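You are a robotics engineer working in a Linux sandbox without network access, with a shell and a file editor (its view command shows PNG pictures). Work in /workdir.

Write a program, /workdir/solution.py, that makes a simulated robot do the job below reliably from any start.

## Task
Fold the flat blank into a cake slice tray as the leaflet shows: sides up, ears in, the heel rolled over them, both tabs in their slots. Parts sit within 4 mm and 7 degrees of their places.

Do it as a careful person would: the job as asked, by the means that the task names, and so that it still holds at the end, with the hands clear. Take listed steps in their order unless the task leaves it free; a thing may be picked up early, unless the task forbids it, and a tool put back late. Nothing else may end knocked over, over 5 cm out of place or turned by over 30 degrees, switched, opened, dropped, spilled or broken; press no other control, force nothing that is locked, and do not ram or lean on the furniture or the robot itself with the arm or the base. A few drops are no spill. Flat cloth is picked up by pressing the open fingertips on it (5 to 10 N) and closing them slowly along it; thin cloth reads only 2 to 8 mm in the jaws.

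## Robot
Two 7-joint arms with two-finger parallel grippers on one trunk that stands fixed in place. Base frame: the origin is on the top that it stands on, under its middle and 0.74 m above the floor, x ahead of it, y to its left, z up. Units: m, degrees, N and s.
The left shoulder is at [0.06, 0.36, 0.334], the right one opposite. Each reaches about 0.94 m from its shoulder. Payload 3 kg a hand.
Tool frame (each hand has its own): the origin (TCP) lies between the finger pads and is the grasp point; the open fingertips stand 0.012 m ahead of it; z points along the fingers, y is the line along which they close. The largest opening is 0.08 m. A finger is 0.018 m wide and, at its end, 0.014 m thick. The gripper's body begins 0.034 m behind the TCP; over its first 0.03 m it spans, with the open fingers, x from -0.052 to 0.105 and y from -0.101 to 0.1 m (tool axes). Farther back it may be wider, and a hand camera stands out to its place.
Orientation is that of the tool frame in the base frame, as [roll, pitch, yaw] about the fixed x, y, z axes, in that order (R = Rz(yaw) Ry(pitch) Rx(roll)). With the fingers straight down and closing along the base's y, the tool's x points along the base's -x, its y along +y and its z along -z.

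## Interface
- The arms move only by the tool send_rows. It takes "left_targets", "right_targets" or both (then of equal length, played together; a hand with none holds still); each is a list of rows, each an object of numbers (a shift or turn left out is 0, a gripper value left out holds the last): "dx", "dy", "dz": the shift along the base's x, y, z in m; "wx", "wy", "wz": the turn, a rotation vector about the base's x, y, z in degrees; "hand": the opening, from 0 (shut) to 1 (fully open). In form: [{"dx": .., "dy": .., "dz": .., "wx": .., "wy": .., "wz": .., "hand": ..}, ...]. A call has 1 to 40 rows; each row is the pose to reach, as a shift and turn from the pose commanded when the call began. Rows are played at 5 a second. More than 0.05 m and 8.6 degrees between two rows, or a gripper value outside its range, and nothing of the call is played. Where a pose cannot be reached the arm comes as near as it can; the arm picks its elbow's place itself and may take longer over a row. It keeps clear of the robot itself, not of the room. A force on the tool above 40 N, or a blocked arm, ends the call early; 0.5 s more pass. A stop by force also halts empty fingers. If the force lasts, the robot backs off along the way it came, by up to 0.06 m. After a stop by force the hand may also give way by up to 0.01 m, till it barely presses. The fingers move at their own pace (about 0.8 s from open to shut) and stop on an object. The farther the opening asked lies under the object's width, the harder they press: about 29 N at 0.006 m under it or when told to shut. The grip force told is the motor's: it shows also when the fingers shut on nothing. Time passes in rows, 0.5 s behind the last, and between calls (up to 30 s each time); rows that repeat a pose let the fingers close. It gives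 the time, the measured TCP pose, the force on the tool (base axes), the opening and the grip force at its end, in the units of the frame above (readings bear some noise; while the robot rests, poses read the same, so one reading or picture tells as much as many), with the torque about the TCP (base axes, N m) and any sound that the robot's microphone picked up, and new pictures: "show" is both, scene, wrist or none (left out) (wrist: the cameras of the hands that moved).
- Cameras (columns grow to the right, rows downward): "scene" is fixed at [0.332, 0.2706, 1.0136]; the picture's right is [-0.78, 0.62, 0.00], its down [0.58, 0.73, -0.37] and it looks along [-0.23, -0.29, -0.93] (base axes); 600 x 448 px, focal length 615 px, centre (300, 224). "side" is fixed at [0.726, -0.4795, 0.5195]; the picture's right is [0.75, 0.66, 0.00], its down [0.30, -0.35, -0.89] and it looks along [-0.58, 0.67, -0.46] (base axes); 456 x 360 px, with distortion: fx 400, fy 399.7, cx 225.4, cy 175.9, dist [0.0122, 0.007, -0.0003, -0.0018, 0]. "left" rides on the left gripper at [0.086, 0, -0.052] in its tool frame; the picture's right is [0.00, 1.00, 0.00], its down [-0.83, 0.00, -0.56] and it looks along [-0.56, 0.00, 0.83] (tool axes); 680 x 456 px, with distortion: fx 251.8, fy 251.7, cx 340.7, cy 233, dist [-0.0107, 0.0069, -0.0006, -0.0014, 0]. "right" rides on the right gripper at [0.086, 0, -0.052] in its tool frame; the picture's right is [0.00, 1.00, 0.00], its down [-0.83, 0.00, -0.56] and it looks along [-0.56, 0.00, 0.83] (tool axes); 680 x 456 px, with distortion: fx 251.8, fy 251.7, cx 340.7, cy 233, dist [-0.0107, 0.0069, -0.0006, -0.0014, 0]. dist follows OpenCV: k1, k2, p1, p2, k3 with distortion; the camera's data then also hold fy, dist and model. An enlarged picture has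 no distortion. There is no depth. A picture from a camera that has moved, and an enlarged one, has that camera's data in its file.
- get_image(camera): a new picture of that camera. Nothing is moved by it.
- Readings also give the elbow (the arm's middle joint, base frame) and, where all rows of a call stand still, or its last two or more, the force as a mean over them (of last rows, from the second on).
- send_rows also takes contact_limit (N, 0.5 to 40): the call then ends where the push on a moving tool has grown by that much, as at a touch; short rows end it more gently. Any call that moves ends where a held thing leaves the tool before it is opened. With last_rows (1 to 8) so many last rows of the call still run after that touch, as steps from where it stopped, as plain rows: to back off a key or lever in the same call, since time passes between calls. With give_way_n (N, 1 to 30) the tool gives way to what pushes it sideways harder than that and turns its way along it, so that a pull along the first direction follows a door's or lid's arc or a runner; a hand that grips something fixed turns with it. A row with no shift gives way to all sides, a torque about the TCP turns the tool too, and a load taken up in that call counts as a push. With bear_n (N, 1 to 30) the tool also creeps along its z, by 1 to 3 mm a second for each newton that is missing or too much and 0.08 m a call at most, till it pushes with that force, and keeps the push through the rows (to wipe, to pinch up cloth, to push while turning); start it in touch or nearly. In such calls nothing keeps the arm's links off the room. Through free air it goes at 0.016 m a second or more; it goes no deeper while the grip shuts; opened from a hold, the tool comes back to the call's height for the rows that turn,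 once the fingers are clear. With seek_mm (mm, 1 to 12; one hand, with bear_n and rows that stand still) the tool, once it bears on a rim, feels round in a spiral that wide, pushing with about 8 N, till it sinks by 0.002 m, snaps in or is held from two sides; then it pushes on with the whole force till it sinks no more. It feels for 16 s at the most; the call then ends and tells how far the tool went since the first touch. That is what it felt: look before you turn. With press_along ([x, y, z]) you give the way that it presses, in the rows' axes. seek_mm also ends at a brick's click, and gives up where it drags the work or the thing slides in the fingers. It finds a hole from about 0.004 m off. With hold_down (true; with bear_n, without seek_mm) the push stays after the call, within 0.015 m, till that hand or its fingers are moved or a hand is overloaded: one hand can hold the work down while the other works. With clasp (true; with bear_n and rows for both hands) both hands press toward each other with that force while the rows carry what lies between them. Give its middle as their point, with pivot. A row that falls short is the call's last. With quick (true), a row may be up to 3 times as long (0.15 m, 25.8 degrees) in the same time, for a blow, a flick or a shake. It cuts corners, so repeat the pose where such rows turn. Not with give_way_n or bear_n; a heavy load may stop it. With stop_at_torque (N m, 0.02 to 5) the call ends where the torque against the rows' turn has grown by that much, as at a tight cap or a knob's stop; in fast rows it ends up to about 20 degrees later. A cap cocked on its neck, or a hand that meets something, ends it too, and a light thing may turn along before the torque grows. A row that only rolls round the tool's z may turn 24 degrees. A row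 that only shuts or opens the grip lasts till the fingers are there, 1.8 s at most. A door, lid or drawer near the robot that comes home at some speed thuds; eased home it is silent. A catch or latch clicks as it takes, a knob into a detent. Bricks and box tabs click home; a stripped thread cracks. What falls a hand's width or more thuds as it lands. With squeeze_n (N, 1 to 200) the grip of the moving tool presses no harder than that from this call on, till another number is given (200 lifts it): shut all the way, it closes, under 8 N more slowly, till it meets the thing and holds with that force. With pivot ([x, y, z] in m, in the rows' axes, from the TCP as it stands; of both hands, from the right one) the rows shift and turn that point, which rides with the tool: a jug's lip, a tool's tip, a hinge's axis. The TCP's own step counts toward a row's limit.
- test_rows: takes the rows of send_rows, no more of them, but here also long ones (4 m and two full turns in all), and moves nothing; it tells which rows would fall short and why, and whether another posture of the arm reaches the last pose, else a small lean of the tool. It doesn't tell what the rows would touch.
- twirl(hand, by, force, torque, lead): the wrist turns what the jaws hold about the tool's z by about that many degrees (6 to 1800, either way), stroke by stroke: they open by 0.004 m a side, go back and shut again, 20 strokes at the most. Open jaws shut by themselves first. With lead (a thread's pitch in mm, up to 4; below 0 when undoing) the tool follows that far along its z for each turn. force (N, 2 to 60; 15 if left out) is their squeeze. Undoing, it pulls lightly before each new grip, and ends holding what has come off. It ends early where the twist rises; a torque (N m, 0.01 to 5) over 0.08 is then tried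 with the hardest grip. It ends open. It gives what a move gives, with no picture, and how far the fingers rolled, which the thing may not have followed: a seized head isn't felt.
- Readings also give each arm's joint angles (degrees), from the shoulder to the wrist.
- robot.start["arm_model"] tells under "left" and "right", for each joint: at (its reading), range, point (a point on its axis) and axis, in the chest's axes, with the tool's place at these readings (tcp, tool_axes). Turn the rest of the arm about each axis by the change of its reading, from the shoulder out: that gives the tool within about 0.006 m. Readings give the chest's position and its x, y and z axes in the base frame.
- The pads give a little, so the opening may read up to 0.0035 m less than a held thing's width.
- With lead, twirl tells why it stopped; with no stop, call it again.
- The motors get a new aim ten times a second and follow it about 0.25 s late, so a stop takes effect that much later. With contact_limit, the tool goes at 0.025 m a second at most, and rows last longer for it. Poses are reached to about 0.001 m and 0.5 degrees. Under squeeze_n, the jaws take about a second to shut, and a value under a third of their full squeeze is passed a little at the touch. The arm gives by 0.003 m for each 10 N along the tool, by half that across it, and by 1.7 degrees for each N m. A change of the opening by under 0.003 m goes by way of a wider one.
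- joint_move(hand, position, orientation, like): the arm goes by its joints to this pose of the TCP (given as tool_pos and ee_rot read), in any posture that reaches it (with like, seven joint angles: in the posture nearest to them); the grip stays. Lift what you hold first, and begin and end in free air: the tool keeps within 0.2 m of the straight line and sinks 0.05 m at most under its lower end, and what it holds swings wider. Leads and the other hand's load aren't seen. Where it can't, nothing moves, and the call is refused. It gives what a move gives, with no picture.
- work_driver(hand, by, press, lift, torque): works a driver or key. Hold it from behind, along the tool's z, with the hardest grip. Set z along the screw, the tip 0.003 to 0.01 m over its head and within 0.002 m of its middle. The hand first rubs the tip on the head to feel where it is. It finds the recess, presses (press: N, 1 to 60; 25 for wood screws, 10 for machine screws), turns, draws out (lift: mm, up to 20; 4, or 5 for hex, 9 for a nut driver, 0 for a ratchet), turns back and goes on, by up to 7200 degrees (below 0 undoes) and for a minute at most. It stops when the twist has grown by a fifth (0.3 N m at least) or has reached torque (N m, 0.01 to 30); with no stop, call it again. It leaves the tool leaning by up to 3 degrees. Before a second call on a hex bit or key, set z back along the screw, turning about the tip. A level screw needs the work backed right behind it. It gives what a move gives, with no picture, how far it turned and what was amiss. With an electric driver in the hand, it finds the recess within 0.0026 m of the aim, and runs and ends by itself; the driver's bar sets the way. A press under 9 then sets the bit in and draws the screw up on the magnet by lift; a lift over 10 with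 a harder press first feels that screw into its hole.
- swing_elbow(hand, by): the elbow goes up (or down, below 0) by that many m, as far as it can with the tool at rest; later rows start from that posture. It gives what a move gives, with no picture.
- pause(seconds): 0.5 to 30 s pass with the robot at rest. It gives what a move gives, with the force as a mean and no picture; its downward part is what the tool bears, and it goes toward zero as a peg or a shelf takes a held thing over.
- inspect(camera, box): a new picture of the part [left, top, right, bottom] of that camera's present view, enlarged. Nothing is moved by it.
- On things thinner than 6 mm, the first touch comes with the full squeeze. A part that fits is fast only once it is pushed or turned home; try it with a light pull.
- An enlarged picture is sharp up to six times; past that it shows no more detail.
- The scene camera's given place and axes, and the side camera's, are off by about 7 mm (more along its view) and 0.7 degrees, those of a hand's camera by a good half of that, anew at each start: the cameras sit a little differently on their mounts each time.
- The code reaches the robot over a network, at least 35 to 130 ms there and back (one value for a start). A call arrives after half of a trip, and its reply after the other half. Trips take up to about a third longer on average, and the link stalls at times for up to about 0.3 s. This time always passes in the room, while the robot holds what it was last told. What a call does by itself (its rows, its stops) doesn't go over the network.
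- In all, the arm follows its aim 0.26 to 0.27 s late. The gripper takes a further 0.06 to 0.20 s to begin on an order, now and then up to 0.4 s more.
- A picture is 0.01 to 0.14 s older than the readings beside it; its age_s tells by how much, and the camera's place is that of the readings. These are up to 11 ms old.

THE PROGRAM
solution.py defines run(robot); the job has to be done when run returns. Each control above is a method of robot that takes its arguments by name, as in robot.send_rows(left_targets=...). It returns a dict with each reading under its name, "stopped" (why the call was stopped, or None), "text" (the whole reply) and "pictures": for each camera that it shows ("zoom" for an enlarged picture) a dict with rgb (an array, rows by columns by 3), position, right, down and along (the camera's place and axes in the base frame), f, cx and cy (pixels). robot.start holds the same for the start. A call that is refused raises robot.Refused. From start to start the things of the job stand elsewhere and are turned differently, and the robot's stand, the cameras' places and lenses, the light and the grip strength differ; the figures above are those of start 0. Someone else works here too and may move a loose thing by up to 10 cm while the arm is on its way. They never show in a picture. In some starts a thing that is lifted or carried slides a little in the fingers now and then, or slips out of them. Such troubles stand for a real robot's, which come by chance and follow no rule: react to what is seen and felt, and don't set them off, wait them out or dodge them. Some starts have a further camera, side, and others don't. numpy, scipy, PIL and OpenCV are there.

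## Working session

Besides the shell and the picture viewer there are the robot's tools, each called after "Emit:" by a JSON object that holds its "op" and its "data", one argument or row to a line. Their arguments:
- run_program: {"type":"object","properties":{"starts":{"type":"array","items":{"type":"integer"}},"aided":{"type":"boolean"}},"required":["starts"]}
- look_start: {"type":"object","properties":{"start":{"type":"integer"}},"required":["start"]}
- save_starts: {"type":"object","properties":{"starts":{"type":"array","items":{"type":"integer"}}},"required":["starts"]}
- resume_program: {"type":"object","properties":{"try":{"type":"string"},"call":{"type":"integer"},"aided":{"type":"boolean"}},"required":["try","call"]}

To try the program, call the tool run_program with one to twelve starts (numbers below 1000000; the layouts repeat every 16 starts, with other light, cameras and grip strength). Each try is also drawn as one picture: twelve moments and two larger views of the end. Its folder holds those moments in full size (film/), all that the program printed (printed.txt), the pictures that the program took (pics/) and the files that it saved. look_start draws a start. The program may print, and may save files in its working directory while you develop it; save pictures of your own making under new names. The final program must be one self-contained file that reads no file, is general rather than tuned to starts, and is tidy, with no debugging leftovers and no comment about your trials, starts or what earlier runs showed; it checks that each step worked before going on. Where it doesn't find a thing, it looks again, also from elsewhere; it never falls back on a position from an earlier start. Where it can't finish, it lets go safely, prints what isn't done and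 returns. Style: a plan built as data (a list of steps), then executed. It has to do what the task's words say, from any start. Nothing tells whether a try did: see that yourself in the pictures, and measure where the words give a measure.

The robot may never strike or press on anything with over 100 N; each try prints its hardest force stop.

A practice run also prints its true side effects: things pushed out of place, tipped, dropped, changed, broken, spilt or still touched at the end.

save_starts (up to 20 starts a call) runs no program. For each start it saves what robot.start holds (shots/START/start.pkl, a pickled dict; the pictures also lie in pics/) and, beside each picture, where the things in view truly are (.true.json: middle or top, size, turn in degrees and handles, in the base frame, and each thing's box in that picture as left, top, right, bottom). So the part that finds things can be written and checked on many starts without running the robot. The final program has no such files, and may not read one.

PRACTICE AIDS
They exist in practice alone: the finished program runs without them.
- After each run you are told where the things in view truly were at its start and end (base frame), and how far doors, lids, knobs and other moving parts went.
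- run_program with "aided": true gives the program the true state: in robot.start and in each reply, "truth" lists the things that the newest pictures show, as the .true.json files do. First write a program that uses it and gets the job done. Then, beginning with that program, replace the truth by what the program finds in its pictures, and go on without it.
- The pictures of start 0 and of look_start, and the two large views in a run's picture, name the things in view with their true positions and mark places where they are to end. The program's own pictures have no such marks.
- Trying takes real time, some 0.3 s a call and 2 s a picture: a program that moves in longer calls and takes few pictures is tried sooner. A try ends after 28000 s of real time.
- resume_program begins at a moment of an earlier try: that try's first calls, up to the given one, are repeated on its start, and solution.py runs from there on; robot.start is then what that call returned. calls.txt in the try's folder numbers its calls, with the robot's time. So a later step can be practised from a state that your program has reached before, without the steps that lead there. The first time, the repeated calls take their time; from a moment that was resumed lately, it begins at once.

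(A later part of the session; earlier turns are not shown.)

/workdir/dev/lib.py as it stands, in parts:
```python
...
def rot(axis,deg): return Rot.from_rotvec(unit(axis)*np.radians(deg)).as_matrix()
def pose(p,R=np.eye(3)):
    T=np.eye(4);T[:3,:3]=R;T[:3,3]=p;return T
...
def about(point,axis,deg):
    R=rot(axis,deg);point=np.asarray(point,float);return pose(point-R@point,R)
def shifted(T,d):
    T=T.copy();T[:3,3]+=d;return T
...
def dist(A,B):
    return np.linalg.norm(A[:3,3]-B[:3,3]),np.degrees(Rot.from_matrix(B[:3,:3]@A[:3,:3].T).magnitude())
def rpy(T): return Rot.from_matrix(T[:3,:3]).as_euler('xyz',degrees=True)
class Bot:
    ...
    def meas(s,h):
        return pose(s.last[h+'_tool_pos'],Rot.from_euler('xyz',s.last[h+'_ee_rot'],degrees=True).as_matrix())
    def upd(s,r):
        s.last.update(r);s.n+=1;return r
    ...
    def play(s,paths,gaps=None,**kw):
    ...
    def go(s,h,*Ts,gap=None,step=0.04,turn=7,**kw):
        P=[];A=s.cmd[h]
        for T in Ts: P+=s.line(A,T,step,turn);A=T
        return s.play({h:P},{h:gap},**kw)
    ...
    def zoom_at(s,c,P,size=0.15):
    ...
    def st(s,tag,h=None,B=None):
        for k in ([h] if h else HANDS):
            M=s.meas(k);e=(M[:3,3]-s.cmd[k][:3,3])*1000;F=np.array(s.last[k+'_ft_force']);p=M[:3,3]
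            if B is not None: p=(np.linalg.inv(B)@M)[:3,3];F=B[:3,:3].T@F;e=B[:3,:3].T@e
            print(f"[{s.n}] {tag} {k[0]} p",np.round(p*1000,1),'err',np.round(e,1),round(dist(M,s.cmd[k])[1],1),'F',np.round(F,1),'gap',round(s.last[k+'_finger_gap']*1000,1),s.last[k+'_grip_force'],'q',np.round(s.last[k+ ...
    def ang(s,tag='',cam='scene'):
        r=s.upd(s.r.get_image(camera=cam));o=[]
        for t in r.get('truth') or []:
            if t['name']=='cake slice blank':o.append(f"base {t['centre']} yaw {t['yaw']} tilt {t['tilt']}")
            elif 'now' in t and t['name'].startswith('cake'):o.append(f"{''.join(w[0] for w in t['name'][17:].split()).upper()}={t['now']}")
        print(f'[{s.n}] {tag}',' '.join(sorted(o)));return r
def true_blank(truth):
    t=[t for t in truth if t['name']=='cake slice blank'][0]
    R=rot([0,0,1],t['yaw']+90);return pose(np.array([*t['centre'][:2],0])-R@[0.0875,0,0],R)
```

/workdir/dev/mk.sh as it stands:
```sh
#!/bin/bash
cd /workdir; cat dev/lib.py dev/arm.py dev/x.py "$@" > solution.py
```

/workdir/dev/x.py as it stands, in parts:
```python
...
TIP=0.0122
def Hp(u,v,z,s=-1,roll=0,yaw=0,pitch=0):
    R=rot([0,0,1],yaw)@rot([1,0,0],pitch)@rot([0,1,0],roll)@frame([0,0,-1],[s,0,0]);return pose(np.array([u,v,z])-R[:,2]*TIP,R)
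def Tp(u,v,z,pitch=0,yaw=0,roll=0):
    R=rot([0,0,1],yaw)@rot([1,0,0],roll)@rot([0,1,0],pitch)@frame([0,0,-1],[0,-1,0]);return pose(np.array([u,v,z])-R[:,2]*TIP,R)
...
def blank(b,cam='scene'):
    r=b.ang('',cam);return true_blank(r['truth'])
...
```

```bash
cd /workdir; cat > dev/e7.py <<'E'
def run(robot):
    b=Bot(robot);H='right'
    def where():
        r=b.upd(robot.get_image(camera='right'));return true_blank(r['truth'])
    b.go(H,shifted(b.cmd[H],[0,0,.01]))
    for gap,pitch,depth,step in ((.08,0,.0015,.002),(.08,0,.0015,.008),(0,0,.0015,.002),(0,15,.0015,.002),(.08,15,.0015,.002),(.08,15,.0015,.008)):
        B=where();z=.0021+.009*np.sin(np.radians(pitch))*.7
        P=lambda u,v,dz:B@Hp(.065+u,v,z+dz,pitch=pitch)
        b.go(H,P(0,0,.006),P(0,0,.006),P(0,0,.006),P(0,0,.006),gap=gap);b.go(H,P(0,0,-depth),step=.002)
        o=f'gap {gap} pitch {pitch} step {step} F0 {np.round(B[:3,:3].T@b.last[H+"_ft_force"],1)}'
        for u,v in((.03,0),(0,0),(0,.03),(0,0)):
            r=b.go(H,P(u,v,-depth),step=step);D=np.linalg.inv(B)@where()
            o+=f'\n    {np.round((D@[.065,0,0,1])[:2]*1000-[65,0])} {rpy(D)[2]:.0f}deg F {np.round(B[:3,:3].T@b.last[H+"_ft_force"],1)} z {b.meas(H)[2,3]*1000:.1f}'
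        print(o);b.go(H,shifted(b.cmd[H],[0,0,.01]))
E
dev/mk.sh dev/e7.py
```

```text
(no output)
```

Emit:
{"op": "resume_program", "data": {
  "try": "014_start12",
  "call": 5,
  "aided": true
}}

```text
start 12: the program ran to its end; ended at 104 s after 73 calls; force stops 3, the hardest at 40 N; side effects: none; picture: runs/015_start12/film.png
truly, at the start (base frame, m): cake slice blank middle [0.219, 0.007, 0.001], turned -61.0 degrees; leaflet middle [0.525, -0.005, 0.133], turned -90.0 degrees
truly, at the end (base frame, m): cake slice blank middle [0.21, 0.044, 0.001], turned -63.0 degrees; cake slice blank right side middle [0.246, -0.002, 0.001], turned to 0.4 degrees (shut 90.0, open 0.0); cake slice blank left side middle [0.193, 0.1, 0.001], turned to 0.2 degrees (shut 90.0, open 0.0); cake slice blank heel wall middle [0.106, -0.009, 0.001], turned to 0.0 degrees (shut 90.0, open 0.0); cake slice blank right ear middle [0.164, -0.081, 0.001], turned to 0.3 degrees (shut 107.0, open 0.0); cake slice blank left ear middle [0.082, 0.08, 0.001], turned to 0.0 degrees (shut 107.0, open 0.0); cake slice blank wall top middle [0.077, -0.024, 0.001], turned to 0.0 degrees (shut 90.0, open 0.0); cake slice blank inner wall middle [0.05, -0.038, 0.001], turned to 0.0 degrees (shut 90.0, open 0.0); leaflet middle [0.525, -0.005, 0.133], turned -90.0 degrees
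truly, parts that move: cake slice blank left side turns from 90 (shut) to 0 (open) degrees: -0 at the start, -0 to 1 on the way, 0.2 at the end; cake slice blank right side turns from 90 (shut) to 0 (open) degrees: -0 at the start, -0 to 0.4 on the way, 0.4 at the end; cake slice blank left ear turns from 107 (shut) to 0 (open) degrees: -0 at the start, -0 to -0 on the way, 0 at the end; cake slice blank heel wall turns from 90 (shut) to 0 (open) degrees: -0 at the start, -0 to 0.1 on the way, 0 at the end; cake slice blank right ear turns from 107 (shut) to 0 (open) degrees: -0 at the start, -0 to 0.3 on the way, 0.3 at the end; cake slice blank wall top turns from 90 (shut) to 0 (open) degrees: -0 at the start, -0 to -0 on the way, 0 at the end; cake slice blank inner wall turns from 90 (shut) to 0 (open) degrees: -0 at the start, -0 to -0 on the way, 0 at the end
   ! 9 stopped in row 4 (right hand): the force on the tool passed its limit at 40 N (the readings are from after the stop); the commanded pose is now the measured one []
gap 0.08 pitch 0 step 0.002 F0 [-0.1 -2.1  9.3]
    [20.  1.] 0deg F [-2.5 -2.  10.3] z 14.0
    [4. 3.] 0deg F [2.  1.5 9.1] z 14.3
    [3. 5.] 0deg F [-1.4 -0.3  1.6] z 14.7
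    [3. 4.] 0deg F [0.4 2.2 6.4] z 14.3
   ! 21 stopped in row 4 (right hand): the force on the tool passed its limit at 40 N (the readings are from after the stop); the commanded pose is now the measured one []
gap 0.08 pitch 0 step 0.008 F0 [-1.6 -1.4  4.8]
    [10.  2.] 0deg F [-1.9 -1.6  6.3] z 14.3
    [-5.  4.] 0deg F [ 1.7 -1.4  7.7] z 14.4
    [-4. 15.] 0deg F [-0.3  0.4  1.3] z 14.3
    [-4. 13.] 0deg F [0.5 0.3 4. ] z 14.3
gap 0 pitch 0 step 0.002 F0 [-0.1 -1.2  4. ]
    [22.  2.] 0deg F [-1.9 -0.3  2.7] z 14.1
    [10.  3.] 0deg F [ 1.3 -0.7  7.8] z 14.3
    [11. 23.] -1deg F [ 0.  -0.4  4.3] z 14.2
    [10. 11.] -1deg F [0.  0.7 3.8] z 14.4
gap 0 pitch 15 step 0.002 F0 [ 0.5 -1.2  6. ]
    [24.  2.] -0deg F [-2.3  0.9  6.6] z 15.9
    [2. 4.] -0deg F [ 2.5 -0.6  8. ] z 16.0
    [ 2. 31.] -0deg F [-1.1 -2.3  7.3] z 16.0
    [1. 7.] -1deg F [-0.1  2.3  6.5] z 16.0
gap 0.08 pitch 15 step 0.002 F0 [-0.6 -0.4  3.9]
    [21.  2.] 0deg F [-2.6  0.3  6.9] z 16.2
    [1. 2.] 0deg F [ 2.9 -0.6  6.4] z 15.9
    [ 1. 30.] 0deg F [ 1.1 -2.8  7.7] z 16.1
    [-0.  4.] 0deg F [0.3 3.  5.8] z 16.1
   ! 65 stopped in row 3 (right hand): the force on the tool passed its limit at 40 N (the readings are from after the stop); the commanded pose is now the measured one []
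gap 0.08 pitch 15 step 0.008 F0 [-1.3 -0.4  3.6]
    [ 7. -0.] 0deg F [0.1 0.3 0.4] z 16.3
    [2. 1.] 0deg F [ 2.6 -0.8  5.5] z 16.0
    [ 2. 28.] -1deg F [ 1.5 -1.2  6.7] z 16.1
    [0. 2.] 0deg F [0.8 2.9 9.1] z 16.1
```

```bash
cd /workdir; cat > dev/e7.py <<'E'
def run(robot):
    b=Bot(robot);H='right'
    def where():
        r=b.upd(robot.get_image(camera='right'));return true_blank(r['truth'])
    b.go(H,shifted(b.cmd[H],[0,0,.01]))
    for pitch,depth,step,kw in ((15,.0015,.003,{}),(15,.001,.003,dict(bear_n=5)),(15,.001,.003,dict(bear_n=9)),(25,.001,.003,dict(bear_n=6)),(-12,.001,.003,dict(bear_n=6)),(8,.001,.003,dict(bear_n=6))):
        B=where();z=.0021+.009*np.sin(np.radians(abs(pitch)))*.7
        P=lambda u,v,dz,a=0:B@Hp(.065+u,v,z+dz,pitch=pitch)@np.eye(4) if not a else B@about([.065+u,v,0],[0,0,1],a)@Hp(.065+u,v,z+dz,pitch=pitch)
        b.go(H,P(0,0,.006),gap=.08);b.go(H,P(0,0,-depth),step=.002)
        o=f'{kw} pitch {pitch} step {step} F0 {np.round(B[:3,:3].T@b.last[H+"_ft_force"],1)}'
        for u,v,a in((0,0,25),(.04,.03,25),(0,0,0)):
            r=b.go(H,P(u,v,-depth,a),step=step,turn=step*500,**kw,**({'press_along':[0,0,-1]} if kw else {}));D=np.linalg.inv(B)@where()
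            o+=f'\n    {np.round((D@[.065,0,0,1])[:2]*1000-[65,0])} {rpy(D)[2]:.0f}deg F {np.round(B[:3,:3].T@b.last[H+"_ft_force"],1)} z {b.meas(H)[2,3]*1000:.1f}'
        print(o);b.go(H,shifted(b.cmd[H],[0,0,.01]))
E
dev/mk.sh dev/e7.py
```

```text
(no output)
```

Emit:
{"op": "resume_program", "data": {
  "try": "014_start12",
  "call": 5,
  "aided": true
}}

```text
start 12: the program ran to its end; ended at 110 s after 61 calls; force stops 2, the hardest at 40 N; side effects: none; picture: runs/016_start12/film.png
truly, at the start (base frame, m): cake slice blank middle [0.219, 0.007, 0.001], turned -61.0 degrees; leaflet middle [0.525, -0.005, 0.133], turned -90.0 degrees
truly, at the end (base frame, m): cake slice blank middle [0.184, 0.026, 0.001], turned -75.0 degrees; cake slice blank right side middle [0.208, -0.027, 0.001], turned to 0.2 degrees (shut 90.0, open 0.0); cake slice blank left side middle [0.179, 0.084, 0.001], turned to 0.2 degrees (shut 90.0, open 0.0); cake slice blank heel wall middle [0.07, -0.004, 0.001], turned to 0.0 degrees (shut 90.0, open 0.0); cake slice blank right ear middle [0.112, -0.087, 0.001], turned to 0.3 degrees (shut 107.0, open 0.0); cake slice blank left ear middle [0.066, 0.088, 0.001], turned to 0.2 degrees (shut 107.0, open 0.0); cake slice blank wall top middle [0.039, -0.012, 0.001], turned to 0.0 degrees (shut 90.0, open 0.0); cake slice blank inner wall middle [0.009, -0.02, 0.001], turned to -0.0 degrees (shut 90.0, open 0.0); leaflet middle [0.525, -0.005, 0.133], turned -90.0 degrees
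truly, parts that move: cake slice blank left side turns from 90 (shut) to 0 (open) degrees: -0 at the start, -0 to 0.3 on the way, 0.2 at the end; cake slice blank right side turns from 90 (shut) to 0 (open) degrees: -0 at the start, -0 to 0.5 on the way, 0.2 at the end; cake slice blank left ear turns from 107 (shut) to 0 (open) degrees: -0 at the start, -0 to 0.2 on the way, 0.2 at the end; cake slice blank heel wall turns from 90 (shut) to 0 (open) degrees: -0 at the start, -0 to 0.1 on the way, 0 at the end; cake slice blank right ear turns from 107 (shut) to 0 (open) degrees: -0 at the start, -0 to 0.3 on the way, 0.3 at the end; cake slice blank wall top turns from 90 (shut) to 0 (open) degrees: -0 at the start, -0 to -0 on the way, 0 at the end; cake slice blank inner wall turns from 90 (shut) to 0 (open) degrees: -0 at the start, -0 to -0 on the way, -0 at the end
   ! 5 stopped in row 15 (right hand): the force on the tool passed its limit at 40 N (the readings are from after the stop); the commanded pose is now the measured one []
{} pitch 15 step 0.003 F0 [ 0.7 -2.3 12.3]
    [1. 3.] 6deg F [-0.1 -1.1  2.7] z 16.1
    [19. 19.] 9deg F [-1.5 -1.   6.4] z 16.0
    [-12.   3.] -2deg F [1.5 0.6 5.5] z 16.2
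{'bear_n': 5} pitch 15 step 0.003 F0 [ 0.4 -1.2  4.3]
    [1. 3.] 6deg F [-0.3 -0.2  4.2] z 16.1
    [25. 27.] 6deg F [-0.7 -1.9  4.3] z 16.0
    [-1.  9.] -2deg F [ 1.2 -0.5  6.7] z 16.0
{'bear_n': 9} pitch 15 step 0.003 F0 [-0.6 -0.7  9.8]
    [0. 5.] 7deg F [-1.7 -0.9  9.5] z 16.0
    [31. 29.] 7deg F [-1.1 -2.8  8. ] z 16.1
    [ 3. 10.] -5deg F [1.7 1.2 8.3] z 16.2
{'bear_n': 6} pitch 25 step 0.003 F0 [-0.3 -4.4 10.8]
    [-1.  4.] 6deg F [-0.   0.8  3.5] z 16.8
    [27. 29.] 7deg F [-1.5 -0.8  3.9] z 16.7
    [-3. 11.] -2deg F [1.1 0.9 4.9] z 16.7
   ! 47 stopped in row 12 (right hand): the force on the tool passed its limit at 40 N (the readings are from after the stop); the commanded pose is now the measured one []
{'bear_n': 6} pitch -12 step 0.003 F0 [-1.1 -2.8  7. ]
    [-0. -3.] 5deg F [ 0.5 -0.5  3.8] z 15.8
    [9. 6.] 5deg F [ 0.5 -0.1  1.6] z 15.9
    [-5. -2.] -2deg F [1.3 1.5 7. ] z 15.8
{'bear_n': 6} pitch 8 step 0.003 F0 [ 0.6 -1.3  5.9]
    [ 1. -0.] 5deg F [-1.6  0.3  3.4] z 15.4
    [21. 21.] 6deg F [-0.8 -0.9  4.6] z 15.4
    [-7.  6.] -1deg F [0.4 0.3 4.3] z 15.6
```

```bash
cd /workdir; cat > dev/e7.py <<'E'
def run(robot):
    b=Bot(robot);H='right'
    def where():
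        r=b.upd(robot.get_image(camera='right'));return true_blank(r['truth'])
    b.go(H,shifted(b.cmd[H],[0,0,.01]))
    for u0,v0,yaw,pitch,N,turn in ((.065,0,0,0,6,.6),(.065,0,0,15,6,.6),(.065,0,0,15,3,4),(.065,0,0,15,16,1.5),(.065,0,0,35,6,1.5),(.07,-.07,17,15,6,1.5),(.07,-.07,17,15,3,1.5)):
        B=where();z=.0021+.009*np.sin(np.radians(abs(pitch)))*.7
        P=lambda dz,a=0:B@Hp(u0,v0,z+dz,pitch=pitch,yaw=yaw+a)
        b.go(H,P(.006),gap=.08);b.go(H,P(-.0005),step=.002)
        o=f'{(u0,v0)} pitch {pitch} N {N} turn {turn}'
        for a in(20,0):
            r=b.go(H,P(-.0005,a),turn=turn,bear_n=N,press_along=[0,0,-1]);D=np.linalg.inv(B)@where()
            o+=f'\n    {np.round((D@[u0,v0,0,1]-[u0,v0,0,1])[:2]*1000)} {rpy(D)[2]:.0f}deg F {np.round(B[:3,:3].T@b.last[H+"_ft_force"],1)} M {np.round(B[:3,:3].T@b.last[H+"_wrist_torque"],2)} z {b.meas(H)[2,3]*1000:.1f}'
        print(o);b.go(H,shifted(b.cmd[H],[0,0,.01]))
E
dev/mk.sh dev/e7.py
```

```text
(no output)
```

Emit:
{"op": "resume_program", "data": {
  "try": "014_start12",
  "call": 5,
  "aided": true
}}

```text
start 12: the program ran to its end; ended at 100 s after 57 calls; force stops 0; side effects: none; picture: runs/017_start12/film.png
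truly, at the start (base frame, m): cake slice blank middle [0.219, 0.007, 0.001], turned -61.0 degrees; leaflet middle [0.525, -0.005, 0.133], turned -90.0 degrees
truly, at the end (base frame, m): cake slice blank middle [0.209, 0.018, 0.001], turned -54.0 degrees; cake slice blank right side middle [0.252, -0.022, 0.001], turned to -0.0 degrees (shut 90.0, open 0.0); cake slice blank right ear middle [0.184, -0.113, 0.001], turned to 0.1 degrees (shut 107.0, open 0.0); cake slice blank heel wall middle [0.115, -0.052, 0.001], turned to 0.1 degrees (shut 90.0, open 0.0); cake slice blank left side middle [0.183, 0.071, 0.001], turned to 0.4 degrees (shut 90.0, open 0.0); cake slice blank wall top middle [0.089, -0.071, 0.001], turned to -0.0 degrees (shut 90.0, open 0.0); cake slice blank inner wall middle [0.064, -0.089, 0.001], turned to -0.0 degrees (shut 90.0, open 0.0); cake slice blank left ear middle [0.077, 0.033, 0.001], turned to 0.0 degrees (shut 107.0, open 0.0); leaflet middle [0.525, -0.005, 0.133], turned -90.0 degrees
truly, parts that move: cake slice blank left side turns from 90 (shut) to 0 (open) degrees: -0 at the start, -0 to 0.4 on the way, 0.4 at the end; cake slice blank right side turns from 90 (shut) to 0 (open) degrees: -0 at the start, -0 to 0.4 on the way, -0 at the end; cake slice blank left ear turns from 107 (shut) to 0 (open) degrees: -0 at the start, -0 to -0 on the way, 0 at the end; cake slice blank heel wall turns from 90 (shut) to 0 (open) degrees: -0 at the start, -0 to 0.1 on the way, 0.1 at the end; cake slice blank right ear turns from 107 (shut) to 0 (open) degrees: -0 at the start, -0 to 0.1 on the way, 0.1 at the end; cake slice blank wall top turns from 90 (shut) to 0 (open) degrees: -0 at the start, -0 to -0 on the way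, -0 at the end; cake slice blank inner wall turns from 90 (shut) to 0 (open) degrees: -0 at the start, -0 to -0 on the way, -0 at the end
(0.065, 0) pitch 0 N 6 turn 0.6
    [-0.  1.] 7deg F [-0.3  1.   5.2] M [-0.    0.08 -0.11] z 14.2
    [0. 0.] 2deg F [-0.  -0.2  6.9] M [ 0.02 -0.01  0.18] z 14.2
(0.065, 0) pitch 15 N 6 turn 0.6
    [1. 2.] 6deg F [-0.4 -0.8  7. ] M [-0.06  0.01 -0.13] z 16.0
    [1. 2.] 2deg F [ 0.6 -0.1  5. ] M [-0.02  0.03  0.14] z 16.1
(0.065, 0) pitch 15 N 3 turn 4
    [1. 2.] 3deg F [-1.4 -0.3  2.2] M [-0.02  0.02  0.01] z 16.4
    [-1.  3.] -0deg F [-0.3 -1.1  3.4] M [0.02 0.05 0.02] z 16.1
(0.065, 0) pitch 15 N 16 turn 1.5
    [-0.  3.] 8deg F [-1.1 -0.4 17.7] M [-0.1   0.03 -0.47] z 15.8
    [-1.  5.] 2deg F [ 1.6 -1.6 15.7] M [-0.12  0.13  0.41] z 15.7
(0.065, 0) pitch 35 N 6 turn 1.5
    [0. 4.] 5deg F [-0.7  1.6  6.7] M [ 0.01 -0.01 -0.11] z 17.0
    [ 0. -2.] 1deg F [1.9 0.  7.9] M [ 0.   -0.03  0.05] z 17.0
(0.07, -0.07) pitch 15 N 6 turn 1.5
    [1. 1.] 8deg F [-0.1 -1.5  3.3] M [-0.04 -0.01 -0.06] z 16.2
    [-1.  2.] -0deg F [-0.4  0.8  6.8] M [-0.06  0.03  0.16] z 16.0
(0.07, -0.07) pitch 15 N 3 turn 1.5
    [1. 1.] 5deg F [-0.9 -1.2  0.7] M [-0.01 -0.01 -0.03] z 16.2
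    [-1.  2.] -0deg F [0.6 0.4 4.1] M [-0.06 -0.01  0.06] z 16.0
```

```bash
cd /workdir
cat > dev/e7.py <<'E'
def run(robot):
    b=Bot(robot);H='right'
    def where():
        r=b.upd(robot.get_image(camera='right'));return true_blank(r['truth'])
    b.go(H,shifted(b.cmd[H],[0,0,.01]))
    B=where();b.go(H,B@Hp(.03,0,.02,yaw=70));b.st('',H)
    for u0,v0,yaw,pitch,N,turn in ((.006,0,80,0,6,1),(.006,0,80,15,6,1),(.0,0,80,0,10,2),(-.008,0,80,0,6,1),(.01,0,80,0,14,1)):
        B=where();z=.0021+.009*np.sin(np.radians(abs(pitch)))*.7
        P=lambda dz,a=0:B@Hp(u0,v0,z+dz,pitch=pitch,yaw=yaw+a)
        b.go(H,P(.006),gap=.08);b.go(H,P(-.0005),step=.002)
        o=f'{(u0,v0)} pitch {pitch} N {N} turn {turn}'
        for a in(20,0):
            r=b.go(H,P(-.0005,a),turn=turn,bear_n=N,press_along=[0,0,-1]);D=np.linalg.inv(B)@where()
            o+=f'\n    {np.round((D@[u0,v0,0,1]-[u0,v0,0,1])[:2]*1000)} {rpy(D)[2]:.0f}deg F {np.round(B[:3,:3].T@b.last[H+"_ft_force"],1)} M {np.round(B[:3,:3].T@b.last[H+"_wrist_torque"],2)} z {b.meas(H)[2,3]*1000:.1f}'
        print(o);b.go(H,shifted(b.cmd[H],[0,0,.01]))
    b.zoom_at('side',B[:3,3],.4)
E
dev/mk.sh dev/e7.py
```

```text
(no output)
```

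Emit:
{"op": "resume_program", "data": {
  "try": "014_start12",
  "call": 6,
  "aided": true
}}

```text
start 12: the program ran to its end; ended at 81 s after 45 calls; force stops 1, the hardest at 40 N; side effects: none; picture: runs/018_start12/film.png
truly, at the start (base frame, m): cake slice blank middle [0.219, 0.007, 0.001], turned -61.0 degrees; leaflet middle [0.525, -0.005, 0.133], turned -90.0 degrees
truly, at the end (base frame, m): cake slice blank middle [0.24, 0.057, 0.001], turned -47.0 degrees; cake slice blank heel wall middle [0.154, -0.024, 0.001], turned to 0.0 degrees (shut 90.0, open 0.0); cake slice blank wall top middle [0.131, -0.046, 0.001], turned to 0.0 degrees (shut 90.0, open 0.0); cake slice blank right ear middle [0.231, -0.077, 0.001], turned to 0.3 degrees (shut 107.0, open 0.0); cake slice blank left ear middle [0.107, 0.055, 0.001], turned to 0.5 degrees (shut 107.0, open 0.0); cake slice blank inner wall middle [0.109, -0.067, 0.001], turned to 0.0 degrees (shut 90.0, open 0.0); cake slice blank right side middle [0.287, 0.022, 0.001], turned to 0.2 degrees (shut 90.0, open 0.0); cake slice blank left side middle [0.208, 0.106, 0.001], turned to 0.0 degrees (shut 90.0, open 0.0); leaflet middle [0.525, -0.005, 0.133], turned -90.0 degrees
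truly, parts that move: cake slice blank left side turns from 90 (shut) to 0 (open) degrees: -0 at the start, -0 to 0.1 on the way, 0 at the end; cake slice blank right side turns from 90 (shut) to 0 (open) degrees: -0 at the start, -0 to 0.2 on the way, 0.2 at the end; cake slice blank left ear turns from 107 (shut) to 0 (open) degrees: -0 at the start, -0 to 0.5 on the way, 0.5 at the end; cake slice blank heel wall turns from 90 (shut) to 0 (open) degrees: -0 at the start, -0 to 0.1 on the way, 0 at the end; cake slice blank right ear turns from 107 (shut) to 0 (open) degrees: -0 at the start, -0 to 0.3 on the way, 0.3 at the end; cake slice blank wall top turns from 90 (shut) to 0 (open) degrees: -0 at the start, -0 to -0 on the way, 0 at the end; cake slice blank inner wall turns from 90 (shut) to 0 (open) degrees: -0 at the start, -0 to -0 on the way, 0 at the end
[3]  r p [200.2   8.9  32.8] err [-1.3  0.7  0.6] 0.3 F [ 0.1  0.2 -0.2] gap 80.1 0.2 q [-12  52  65 147 -85  45 -72]
(0.006, 0) pitch 0 N 6 turn 1
    [0. 1.] 12deg F [ 0.7 -0.7  7. ] M [ 0.    0.04 -0.09] z 14.3
    [3. 2.] -0deg F [0.6 0.3 4.7] M [ 0.03 -0.03  0.04] z 14.2
(0.006, 0) pitch 15 N 6 turn 1
    [2. 0.] 14deg F [1.5 1.1 6.6] M [ 0.12 -0.02 -0.08] z 16.1
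    [1. 0.] 2deg F [1.4 0.6 5.9] M [-0.11 -0.06  0.07] z 16.1
(0.0, 0) pitch 0 N 10 turn 2
    [0. 2.] 14deg F [-0.4 -1.8 11.2] M [ 0.01  0.   -0.13] z 14.4
    [0. 2.] 2deg F [ 0.3 -0.5 10. ] M [-0.12 -0.05  0.08] z 14.4
(-0.008, 0) pitch 0 N 6 turn 1
    [ 0. -0.] 15deg F [-0.5 -1.1  4. ] M [ 0.01 -0.01 -0.1 ] z 14.1
    [0. 2.] 1deg F [-1.  -1.   8.9] M [ 0.05 -0.04  0.11] z 14.3
(0.01, 0) pitch 0 N 14 turn 1
    [-1.  3.] 18deg F [ 0.2  0.2 15.3] M [-0.09  0.02 -0.28] z 14.3
    [0. 2.] 2deg F [ 2.1  2.6 12.7] M [-0.48  0.01  0.21] z 14.3
```

```bash
cd /workdir
cat > dev/e8.py <<'E'
def run(robot):
    b=Bot(robot);H,T='right','left'
    G=pose([.28,.035,0],rot([0,0,1],70))
    def where(c='right'):
        r=b.upd(robot.get_image(camera=c));return true_blank(r['truth'])
    b.go(H,shifted(b.cmd[H],[0,0,.01]))
    B=where();b.go(H,B@Hp(.02,0,.02,yaw=90));b.st('',H)
    for i in range(3):
        b.go(H,B@Hp(.005,0,.008,yaw=90));b.go(H,B@Hp(.005,0,.0012,yaw=90),step=.002)
        b.go(H,G@Hp(.005,0,.0012,yaw=90),step=.003,turn=1.2,bear_n=12)
        b.go(H,shifted(b.cmd[H],[0,0,.01]));B=where();D=np.linalg.inv(G)@B;print('left over',D[:2,3],rpy(D)[2])
        if dist(B,G)[0]<.01 and dist(B,G)[1]<4:break
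    b.go(H,B@Hp(.02,0,.02));b.st('',H)
    b.go(T,B@Tp(.215,0,.02));b.st('T',T)
    B=blank(b,'left');print(B.tolist())
    b.zoom_at('left',B@[.13,0,0,1],.25)
E
dev/mk.sh dev/e8.py
```

```text
(no output)
```

Emit:
{"op": "resume_program", "data": {
  "try": "014_start12",
  "call": 5,
  "aided": true
}}

```text
start 12: the program ran to its end; ended at 40 s after 22 calls; force stops 3, the hardest at 40 N; side effects: none; picture: runs/019_start12/film.png
truly, at the start (base frame, m): cake slice blank middle [0.219, 0.007, 0.001], turned -61.0 degrees; leaflet middle [0.525, -0.005, 0.133], turned -90.0 degrees
truly, at the end (base frame, m): cake slice blank middle [0.242, 0.04, 0.001], turned -51.0 degrees; cake slice blank heel wall middle [0.149, -0.033, 0.001], turned to 0.0 degrees (shut 90.0, open 0.0); cake slice blank wall top middle [0.124, -0.053, 0.001], turned to 0.0 degrees (shut 90.0, open 0.0); cake slice blank right ear middle [0.221, -0.092, 0.001], turned to 0.2 degrees (shut 107.0, open 0.0); cake slice blank left ear middle [0.108, 0.05, 0.001], turned to 0.2 degrees (shut 107.0, open 0.0); cake slice blank right side middle [0.285, 0.001, 0.001], turned to 0.0 degrees (shut 90.0, open 0.0); cake slice blank left side middle [0.214, 0.091, 0.001], turned to 0.2 degrees (shut 90.0, open 0.0); cake slice blank inner wall middle [0.101, -0.072, 0.001], turned to 0.0 degrees (shut 90.0, open 0.0); leaflet middle [0.525, -0.005, 0.133], turned -90.0 degrees
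truly, parts that move: cake slice blank left side turns from 90 (shut) to 0 (open) degrees: -0 at the start, -0 to 0.2 on the way, 0.2 at the end; cake slice blank right side turns from 90 (shut) to 0 (open) degrees: -0 at the start, -0 to 0.1 on the way, 0 at the end; cake slice blank left ear turns from 107 (shut) to 0 (open) degrees: -0 at the start, -0 to 0.2 on the way, 0.2 at the end; cake slice blank heel wall turns from 90 (shut) to 0 (open) degrees: -0 at the start, -0 to -0 on the way, 0 at the end; cake slice blank right ear turns from 107 (shut) to 0 (open) degrees: -0 at the start, -0 to 0.2 on the way, 0.2 at the end; cake slice blank wall top turns from 90 (shut) to 0 (open) degrees: -0 at the start, -0 to -0 on the way, 0 at the end; cake slice blank inner wall turns from 90 (shut) to 0 (open) degrees: -0 at the start, -0 to -0 on the way, 0 at the end
[3]  r p [159.3 -26.2  30.6] err [-0.7 -0.5 -1.6] 0.5 F [ 0.   0.1 -0.4] gap 80.1 0.2 q [-13  48  65 154 -90  42 -77]
   ! 6 stopped in row 5 (right hand): the force on the tool passed its limit at 40 N (the readings are from after the stop); the commanded pose is now the measured one []
left over [-0.1082  0.1011] -39.00000000000001
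   ! 11 stopped in row 5 (right hand): the force on the tool passed its limit at 40 N (the readings are from after the stop); the commanded pose is now the measured one []
left over [-0.1037  0.0989] -36.99999999999999
   ! 16 stopped in row 15 (right hand): the force on the tool passed its limit at 40 N (the readings are from after the stop); the commanded pose is now the measured one []
left over [-0.0833  0.0825] -31.0
[19]  r p [189.   -2.3  32.9] err [-0.5  0.2  0.7] 0.3 F [-0.2  0.2 -0.9] gap 79.9 0.1 q [ -8  44  62 149 -82  38  -4]
[20] T l p [340.6 119.   33.1] err [-0.5 -1.2  0.9] 0.2 F [-0.9  0.5  0.2] gap 80.1 0.0 q [ 35  16   4 159 -10   5 -93]
[21]  HW=0.0 IW=0.0 LE=0.2 LS=0.2 RE=0.2 RS=0.0 WT=0.0 base [0.242, 0.04, 0.001] yaw -51.0 tilt 0
[[0.7771459614569709, -0.6293203910498374, 0.0, 0.17399972837251504], [0.6293203910498374, 0.7771459614569709, 0.0, -0.015065534216860764], [0.0, 0.0, 1.0, 0.0], [0.0, 0.0, 0.0, 1.0]]
```

```bash
cd /workdir; cat > dev/e7.py <<'E'
def run(robot):
    b=Bot(robot);H='right'
    S=b.cmd[H].copy();S[2,3]=.0122+.0021-.0025
    for d in([.8,.6,0],[-.8,-.6,0]):
      for i in range(1,12):
        S=shifted(S,np.array(d)*.0015);r=b.go(H,S)
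        print(i,np.round((b.meas(H)[:3,3]-S[:3,3])*1000,1),round(b.meas(H)[2,3]*1000,1),np.round(b.last[H+'_ft_force'],1),np.round(b.last[H+'_wrist_torque'],2),np.round(rpy(b.meas(H)),1))
      b.ang('','right')
E
dev/mk.sh dev/e7.py
```

```text
(no output)
```

Emit:
{"op": "resume_program", "data": {
  "try": "019_start12",
  "call": 10,
  "aided": true
}}

```text
start 12: the program ran to its end; ended at 39 s after 24 calls; force stops 3, the hardest at 40 N; side effects: slice is still touched; slice heel is still touched; slice right side is still touched; slice left side is still touched; picture: runs/020_start12/film.png
truly, at the start (base frame, m): cake slice blank middle [0.219, 0.007, 0.001], turned -61.0 degrees; leaflet middle [0.525, -0.005, 0.133], turned -90.0 degrees
truly, at the end (base frame, m): cake slice blank middle [0.217, 0.009, 0.001], turned -60.0 degrees; cake slice blank heel wall middle [0.115, -0.05, 0.001], turned to 0.1 degrees (shut 90.0, open 0.0); cake slice blank wall top middle [0.087, -0.066, 0.001], turned to 0.0 degrees (shut 90.0, open 0.0); cake slice blank right ear middle [0.177, -0.118, 0.001], turned to 0.1 degrees (shut 107.0, open 0.0); cake slice blank left ear middle [0.087, 0.039, 0.001], turned to 0.1 degrees (shut 107.0, open 0.0); cake slice blank inner wall middle [0.061, -0.081, 0.001], turned to 0.0 degrees (shut 90.0, open 0.0); cake slice blank right side middle [0.255, -0.036, 0.001], turned to 0.1 degrees (shut 90.0, open 0.0); cake slice blank left side middle [0.197, 0.064, 0.001], turned to 0.0 degrees (shut 90.0, open 0.0); leaflet middle [0.525, -0.005, 0.133], turned -90.0 degrees
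truly, parts that move: cake slice blank right side turns from 90 (shut) to 0 (open) degrees: 0 at the start, 0 to 0.1 on the way, 0.1 at the end; cake slice blank left side turns from 90 (shut) to 0 (open) degrees: 0 at the start, 0 to 0.1 on the way, 0 at the end; cake slice blank heel wall turns from 90 (shut) to 0 (open) degrees: 0 at the start, 0 to 0.1 on the way, 0.1 at the end; cake slice blank right ear turns from 107 (shut) to 0 (open) degrees: 0 at the start, 0 to 0.1 on the way, 0.1 at the end; cake slice blank left ear turns from 107 (shut) to 0 (open) degrees: 0 at the start, 0 to 0.1 on the way, 0.1 at the end; cake slice blank wall top turns from 90 (shut) to 0 (open) degrees: -0 at the start, -0 to -0 on the way, 0 at the end; cake slice blank inner wall turns from 90 (shut) to 0 (open) degrees: -0 at the start, -0 to -0 on the way, 0 at the end
1 [-1.2 -0.9  2.3] 14.1 [-1.1 -5.7 16.8] [-0.18 -0.02  0.  ] [180.    0.   28.9]
2 [-2.1 -1.1  2.5] 14.3 [-1.  -6.7 17.5] [-0.14  0.   -0.02] [180.    0.   28.9]
3 [-2.2 -0.3  2.6] 14.4 [-2.  -6.1 18.9] [-0.08  0.   -0.02] [180.    0.   28.9]
4 [-2.4 -0.5  2.4] 14.2 [-3.4 -6.2 18.7] [-0.21 -0.01 -0.01] [180.    0.1  28.8]
5 [-2.1 -0.4  2.5] 14.3 [-4.  -5.2 16.3] [-0.24 -0.03 -0.04] [180.    0.1  28.9]
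   ! 6 stopped in row 1 (right hand): the force on the tool passed its limit at 40 N (the readings are from after the stop); the commanded pose is now the measured one []
6 [-2.1 -0.4  2.4] 14.2 [ 0.5 -0.6  1.5] [-0.01 -0.02  0.02] [180.    0.   28.8]
7 [-0.4 -0.4  2.5] 14.3 [-1.1 -1.6  6.6] [0.04 0.03 0.02] [180.    0.1  28.9]
8 [-1.1 -0.9  2.5] 14.3 [-0.7 -2.   7. ] [-0.02  0.05  0.  ] [180.    0.1  28.9]
9 [-1.5 -0.7  2.6] 14.4 [-3.6 -0.6  9.2] [-0.07  0.05 -0.03] [180.    0.1  28.9]
   ! 10 stopped in row 1 (right hand): the force on the tool passed its limit at 40 N (the readings are from after the stop); the commanded pose is now the measured one []
10 [-2.4 -1.8  2.7] 14.5 [0.7 0.2 0.2] [0.02 0.   0.04] [180.    0.   28.8]
   ! 11 stopped in row 1 (right hand): the force on the tool passed its limit at 40 N (the readings are from after the stop); the commanded pose is now the measured one []
11 [-2.3 -1.1  2.5] 14.3 [-0.4 -1.1  0.9] [0.04 0.   0.02] [180.    0.   28.9]
[12]  HW=0.0 IW=-0.0 LE=0.1 LS=0.0 RE=0.1 RS=0.1 WT=-0.0 base [0.225, 0.014, 0.001] yaw -60.0 tilt 0
1 [-0.6 -0.2  2.4] 14.2 [-2.2 -0.9  6.4] [-0.04  0.02  0.  ] [180.    0.1  28.9]
2 [0.6 0.6 2.4] 14.2 [0.4 1.7 6.8] [-0.05 -0.01  0.  ] [180.    0.   28.9]
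3 [0.7 0.6 2.5] 14.3 [1.2 1.8 6.9] [-0.06 -0.02  0.02] [180.   -0.1  28.9]
4 [0.9 0.2 2.5] 14.3 [ 2.8 -1.1  8.2] [0.04 0.04 0.02] [180.    0.   28.8]
5 [0.5 0.3 2.4] 14.2 [2.5 0.4 7.5] [ 0.01 -0.03  0.  ] [180.    0.   28.8]
6 [0.9 1.  2.5] 14.3 [ 4.   0.1 10.7] [ 0.03 -0.02 -0.01] [180.   -0.1  28.8]
7 [0.8 1.2 2.4] 14.2 [ 3.4  1.7 10.8] [-0.04 -0.02  0.01] [180.   -0.1  28.8]
8 [1.1 1.3 2.4] 14.2 [2.7 2.5 9.3] [-0.05 -0.02  0.01] [180.   -0.1  28.8]
9 [1.1 0.9 2.7] 14.5 [3.1 3.7 9.2] [-0.08 -0.06 -0.01] [180.   -0.1  28.8]
10 [1.  1.1 2.4] 14.2 [ 3.   1.  10.3] [-0.06 -0.06 -0.01] [180.   -0.1  28.8]
11 [1.6 1.4 2.6] 14.4 [ 1.3  2.4 10.4] [-0.09 -0.06  0.  ] [180.   -0.1  28.9]
[24]  HW=0.1 IW=0.0 LE=0.1 LS=0.0 RE=0.1 RS=0.1 WT=0.0 base [0.217, 0.009, 0.001] yaw -60.0 tilt 0
```

```bash
cd /workdir
cat >> dev/x.py <<'E'
HA=np.radians(17.3)
def settle(b,h,T,n=2):
    """correct the commanded pose till the measured one is T"""
    for i in range(n):
        e=T[:3,3]-b.meas(h)[:3,3]
        if np.abs(e).max()<.0003:break
        b.go(h,shifted(b.cmd[h],e))
    return b.cmd[h][:3,3]-T[:3,3]
E
cat > dev/e9.py <<'E'
def run(robot):
    b=Bot(robot);H,T='right','left'
    B=pose([.1425,-.0354,0],rot([0,0,1],29))
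    b.go(H,B@Hp(.018,0,.01));b.go(H,B@Hp(.018,0,-.002,roll=.5),step=.002);b.st('press',H,B)
    b.go(T,B@Tp(.21,0,.15),B@Tp(.208,0,.006));b.go(T,B@Tp(.208,0,-.001),step=.002);b.st('T',T,B)
    off=settle(b,T,B@Tp(.208,0,.0003));b.st('T',T,B);off=B[:3,:3].T@off
    b.zoom_at('left',B@[.17,0,0,1],.16)
    for u in(.203,.201,.199,.198):
        b.go(T,B@Tp(u,0,.0003+off[2]));b.st(f'u{u}',T,B)
    r0=.054/np.cos(HA)
    def arc(t): 
        t=np.radians(t);return B@Tp(.198+r0*(np.cos(t)-1)*np.sin(HA),0,.0003+off[2]+r0*np.sin(t)),2*(r0*np.cos(t)*np.cos(HA)-.014)
    for a0,a1 in((0,6),(6,20),(20,40),(40,56),(56,72)):
        P=[arc(t) for t in np.arange(a0+2,a1+1,2)]
        b.play({T:[p[0] for p in P]},{T:[p[1] for p in P]});b.st(f'a{a1}',T,B);b.ang('','left')
    b.zoom_at('left',B@[.13,0,0.03,1],.25)
    b.go(T,shifted(b.cmd[T],B[:3,0]*.025));b.ang('','left')
E
dev/mk.sh dev/e9.py
```

```text
(no output)
```

Emit:
{"op": "resume_program", "data": {
  "try": "014_start12",
  "call": 3,
  "aided": true
}}

```text
start 12: the program ran to its end; ended at 38 s after 23 calls; force stops 1, the hardest at 40 N; side effects: slice is still touched; slice heel is still touched; picture: runs/021_start12/film.png
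truly, at the start (base frame, m): cake slice blank middle [0.219, 0.007, 0.001], turned -61.0 degrees; leaflet middle [0.525, -0.005, 0.133], turned -90.0 degrees
truly, at the end (base frame, m): cake slice blank middle [0.216, 0.006, 0.001], turned -61.0 degrees; cake slice blank heel wall middle [0.113, -0.05, 0.001], turned to -0.0 degrees (shut 90.0, open 0.0); cake slice blank wall top middle [0.085, -0.066, 0.001], turned to 0.0 degrees (shut 90.0, open 0.0); cake slice blank right ear middle [0.174, -0.12, 0.001], turned to 0.0 degrees (shut 107.0, open 0.0); cake slice blank right side middle [0.253, -0.039, 0.001], turned to 0.6 degrees (shut 90.0, open 0.0); cake slice blank left side middle [0.198, 0.062, 0.001], turned to 0.2 degrees (shut 90.0, open 0.0); cake slice blank left ear middle [0.087, 0.038, 0.001], turned to 0.0 degrees (shut 107.0, open 0.0); cake slice blank inner wall middle [0.058, -0.08, 0.001], turned to -0.0 degrees (shut 90.0, open 0.0); leaflet middle [0.525, -0.005, 0.133], turned -90.0 degrees
truly, parts that move: cake slice blank left side turns from 90 (shut) to 0 (open) degrees: -0 at the start, -0 to 0.2 on the way, 0.2 at the end; cake slice blank right side turns from 90 (shut) to 0 (open) degrees: -0 at the start, -0 to 0.6 on the way, 0.6 at the end; cake slice blank left ear turns from 107 (shut) to 0 (open) degrees: -0 at the start, -0 to -0 on the way, 0 at the end; cake slice blank heel wall turns from 90 (shut) to 0 (open) degrees: -0 at the start, -0 to -0 on the way, -0 at the end; cake slice blank right ear turns from 107 (shut) to 0 (open) degrees: -0 at the start, -0 to -0 on the way, 0 at the end; cake slice blank wall top turns from 90 (shut) to 0 (open) degrees: -0 at the start, -0 to -0 on the way, 0 at the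 end; cake slice blank inner wall turns from 90 (shut) to 0 (open) degrees: -0 at the start, -0 to -0 on the way, -0 at the end
[2] press r p [18.5 -0.2 14.1] err [ 0.4 -0.2  3.9] 0.4 F [ 1.2 -3.3 12.9] gap 79.9 0.0 q [ -9  49  61 153 -92  41  14]
[4] T l p [208.1  -0.8  12.3] err [ 0.1 -0.8  1.1] 0.2 F [-1.9  1.7  5.1] gap 80.1 0.0 q [ 42  22   3 153 -13   5 -93]
[5] T l p [208.   -0.   12.4] err [ 0.1 -0.8  1. ] 0.2 F [-1.   0.7  6.1] gap 80.1 0.1 q [ 42  22   3 153 -13   5 -94]
   ! 7 stopped in row 1 (left hand): the force on the tool passed its limit at 40 N (the readings are from after the stop); the commanded pose is now the measured one []
[7] u0.203 l p [206.7  -0.   12.2] err [0. 0. 0.] 0.0 F [0.2 0.3 1.5] gap 80.0 0.1 q [ 42  22   3 153 -13   5 -93]
[8] u0.201 l p [201.3   0.   12.2] err [0.3 0.  0.8] 0.1 F [ 1.7 -0.7  2.2] gap 80.0 0.1 q [ 44  22   3 153 -13   5 -92]
[9] u0.199 l p [199.1   0.2  12.2] err [0.1 0.2 0.8] 0.0 F [ 2.6 -0.3  1. ] gap 80.1 0.1 q [ 44  22   3 154 -13   4 -92]
[10] u0.198 l p [198.    0.2  12.2] err [0.  0.2 0.8] 0.0 F [2.9 0.7 2.9] gap 80.0 0.1 q [ 44  22   3 154 -13   5 -92]
[11] a6 l p [198.1  -0.3  17.4] err [ 0.2 -0.3  0.1] 0.1 F [-0.2  0.1 -0.2] gap 80.1 0.0 q [ 43  21   3 154 -13   5 -92]
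[12]  HW=-0.0 IW=-0.0 LE=0.0 LS=0.2 RE=0.0 RS=0.6 WT=0.0 base [0.216, 0.006, 0.001] yaw -61.0 tilt 0
[13] a20 l p [196.7  -0.8  30.5] err [-0.3 -0.8 -0.2] 0.0 F [0.2 0.3 0.1] gap 73.9 0.0 q [ 42  18   5 154 -12   7 -92]
[14]  HW=-0.0 IW=-0.0 LE=0.0 LS=0.2 RE=0.0 RS=0.6 WT=0.0 base [0.216, 0.006, 0.001] yaw -61.0 tilt 0
[15] a40 l p [194.6   0.2  47.1] err [ 0.5  0.2 -0.7] 0.1 F [ 0.3 -0.4 -0.8] gap 54.7 0.1 q [ 41  15   7 156 -11  10 -93]
[16]  HW=-0.0 IW=-0.0 LE=0.0 LS=0.2 RE=0.0 RS=0.6 WT=0.0 base [0.216, 0.006, 0.001] yaw -61.0 tilt 0
[17] a56 l p [189.7  -0.3  58.6] err [-0.9 -0.3  0.3] 0.1 F [ 0.1 -0.3  0. ] gap 32.6 0.1 q [ 40  12   8 156 -10  12 -93]
[18]  HW=-0.0 IW=-0.0 LE=0.0 LS=0.2 RE=0.0 RS=0.6 WT=0.0 base [0.216, 0.006, 0.001] yaw -61.0 tilt 0
[19] a72 l p [186.3   0.3  65.3] err [-0.1  0.3  0.1] 0.2 F [ 0.4  0.5 -0.1] gap 5.6 0.0 q [ 40  11  10 157  -9  12 -93]
[20]  HW=-0.0 IW=-0.0 LE=0.0 LS=0.2 RE=0.0 RS=0.6 WT=0.0 base [0.216, 0.006, 0.001] yaw -61.0 tilt 0
[23]  HW=-0.0 IW=-0.0 LE=0.0 LS=0.2 RE=0.0 RS=0.6 WT=0.0 base [0.216, 0.006, 0.001] yaw -61.0 tilt 0
```

```bash
cd /workdir; python3 dev/m.py last 2 800 zoom; cat >> dev/x.py <<'E'
def hover(b,h,T,n=5):
    """bring the measured pose to T from above"""
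    b.go(h,shifted(T,[0,0,.0015]),step=.004)
    for i in range(n):
        e=T[:3,3]-b.meas(h)[:3,3]
        if abs(e[2])<.00025 and i:break
        b.go(h,shifted(b.cmd[h],e*[1,1,.8]))
    return b.cmd[h][:3,3]-T[:3,3]
E
cat > dev/e9.py <<'E'
def run(robot):
    b=Bot(robot);H,T='right','left'
    B=pose([.1425,-.0354,0],rot([0,0,1],29))
    b.go(H,B@Hp(.018,0,.01));b.go(H,B@Hp(.018,0,-.003,roll=.5),step=.002);b.st('press',H,B)
    b.go(T,B@Tp(.21,0,.15),B@Tp(.208,0,.006));b.ang('','left')
    off=hover(b,T,B@Tp(.206,0,.0007));b.st('T',T,B)
    F0=np.array(b.last[T+'_ft_force'])
    for i in range(12):
        b.go(T,shifted(b.cmd[T],-B[:3,0]*.001+[0,0,.5*(TIP+.0006-b.meas(T)[2,3])]));b.st(f'u',T,B)
        if (b.last[T+'_ft_force']-F0)@B[:3,0]>7:break
    b.zoom_at('left',B@[.17,0,0,1],.16)
    r0=.054/np.cos(HA);S=b.cmd[T].copy()
    def arc(t): 
        t=np.radians(t);return shifted(S,B[:3,:3]@[r0*(np.cos(t)-1)*np.sin(HA),0,r0*np.sin(t)]),2*(r0*np.cos(t)*np.cos(HA)-.014)
    for a0,a1 in((0,6),(6,20),(20,40),(40,56),(56,72)):
        P=[arc(t) for t in np.arange(a0+2,a1+1,2)]
        b.play({T:[p[0] for p in P]},{T:[p[1] for p in P]});b.st(f'a{a1}',T,B);b.ang('','left')
    b.zoom_at('left',B@[.13,0,0.03,1],.25)
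    b.go(T,shifted(b.cmd[T],B[:3,0]*.025));b.ang('','left')
E
dev/mk.sh dev/e9.py
```

```text
/workdir/runs/021_start12 ['012_zoom.png', '030_zoom.png']
```

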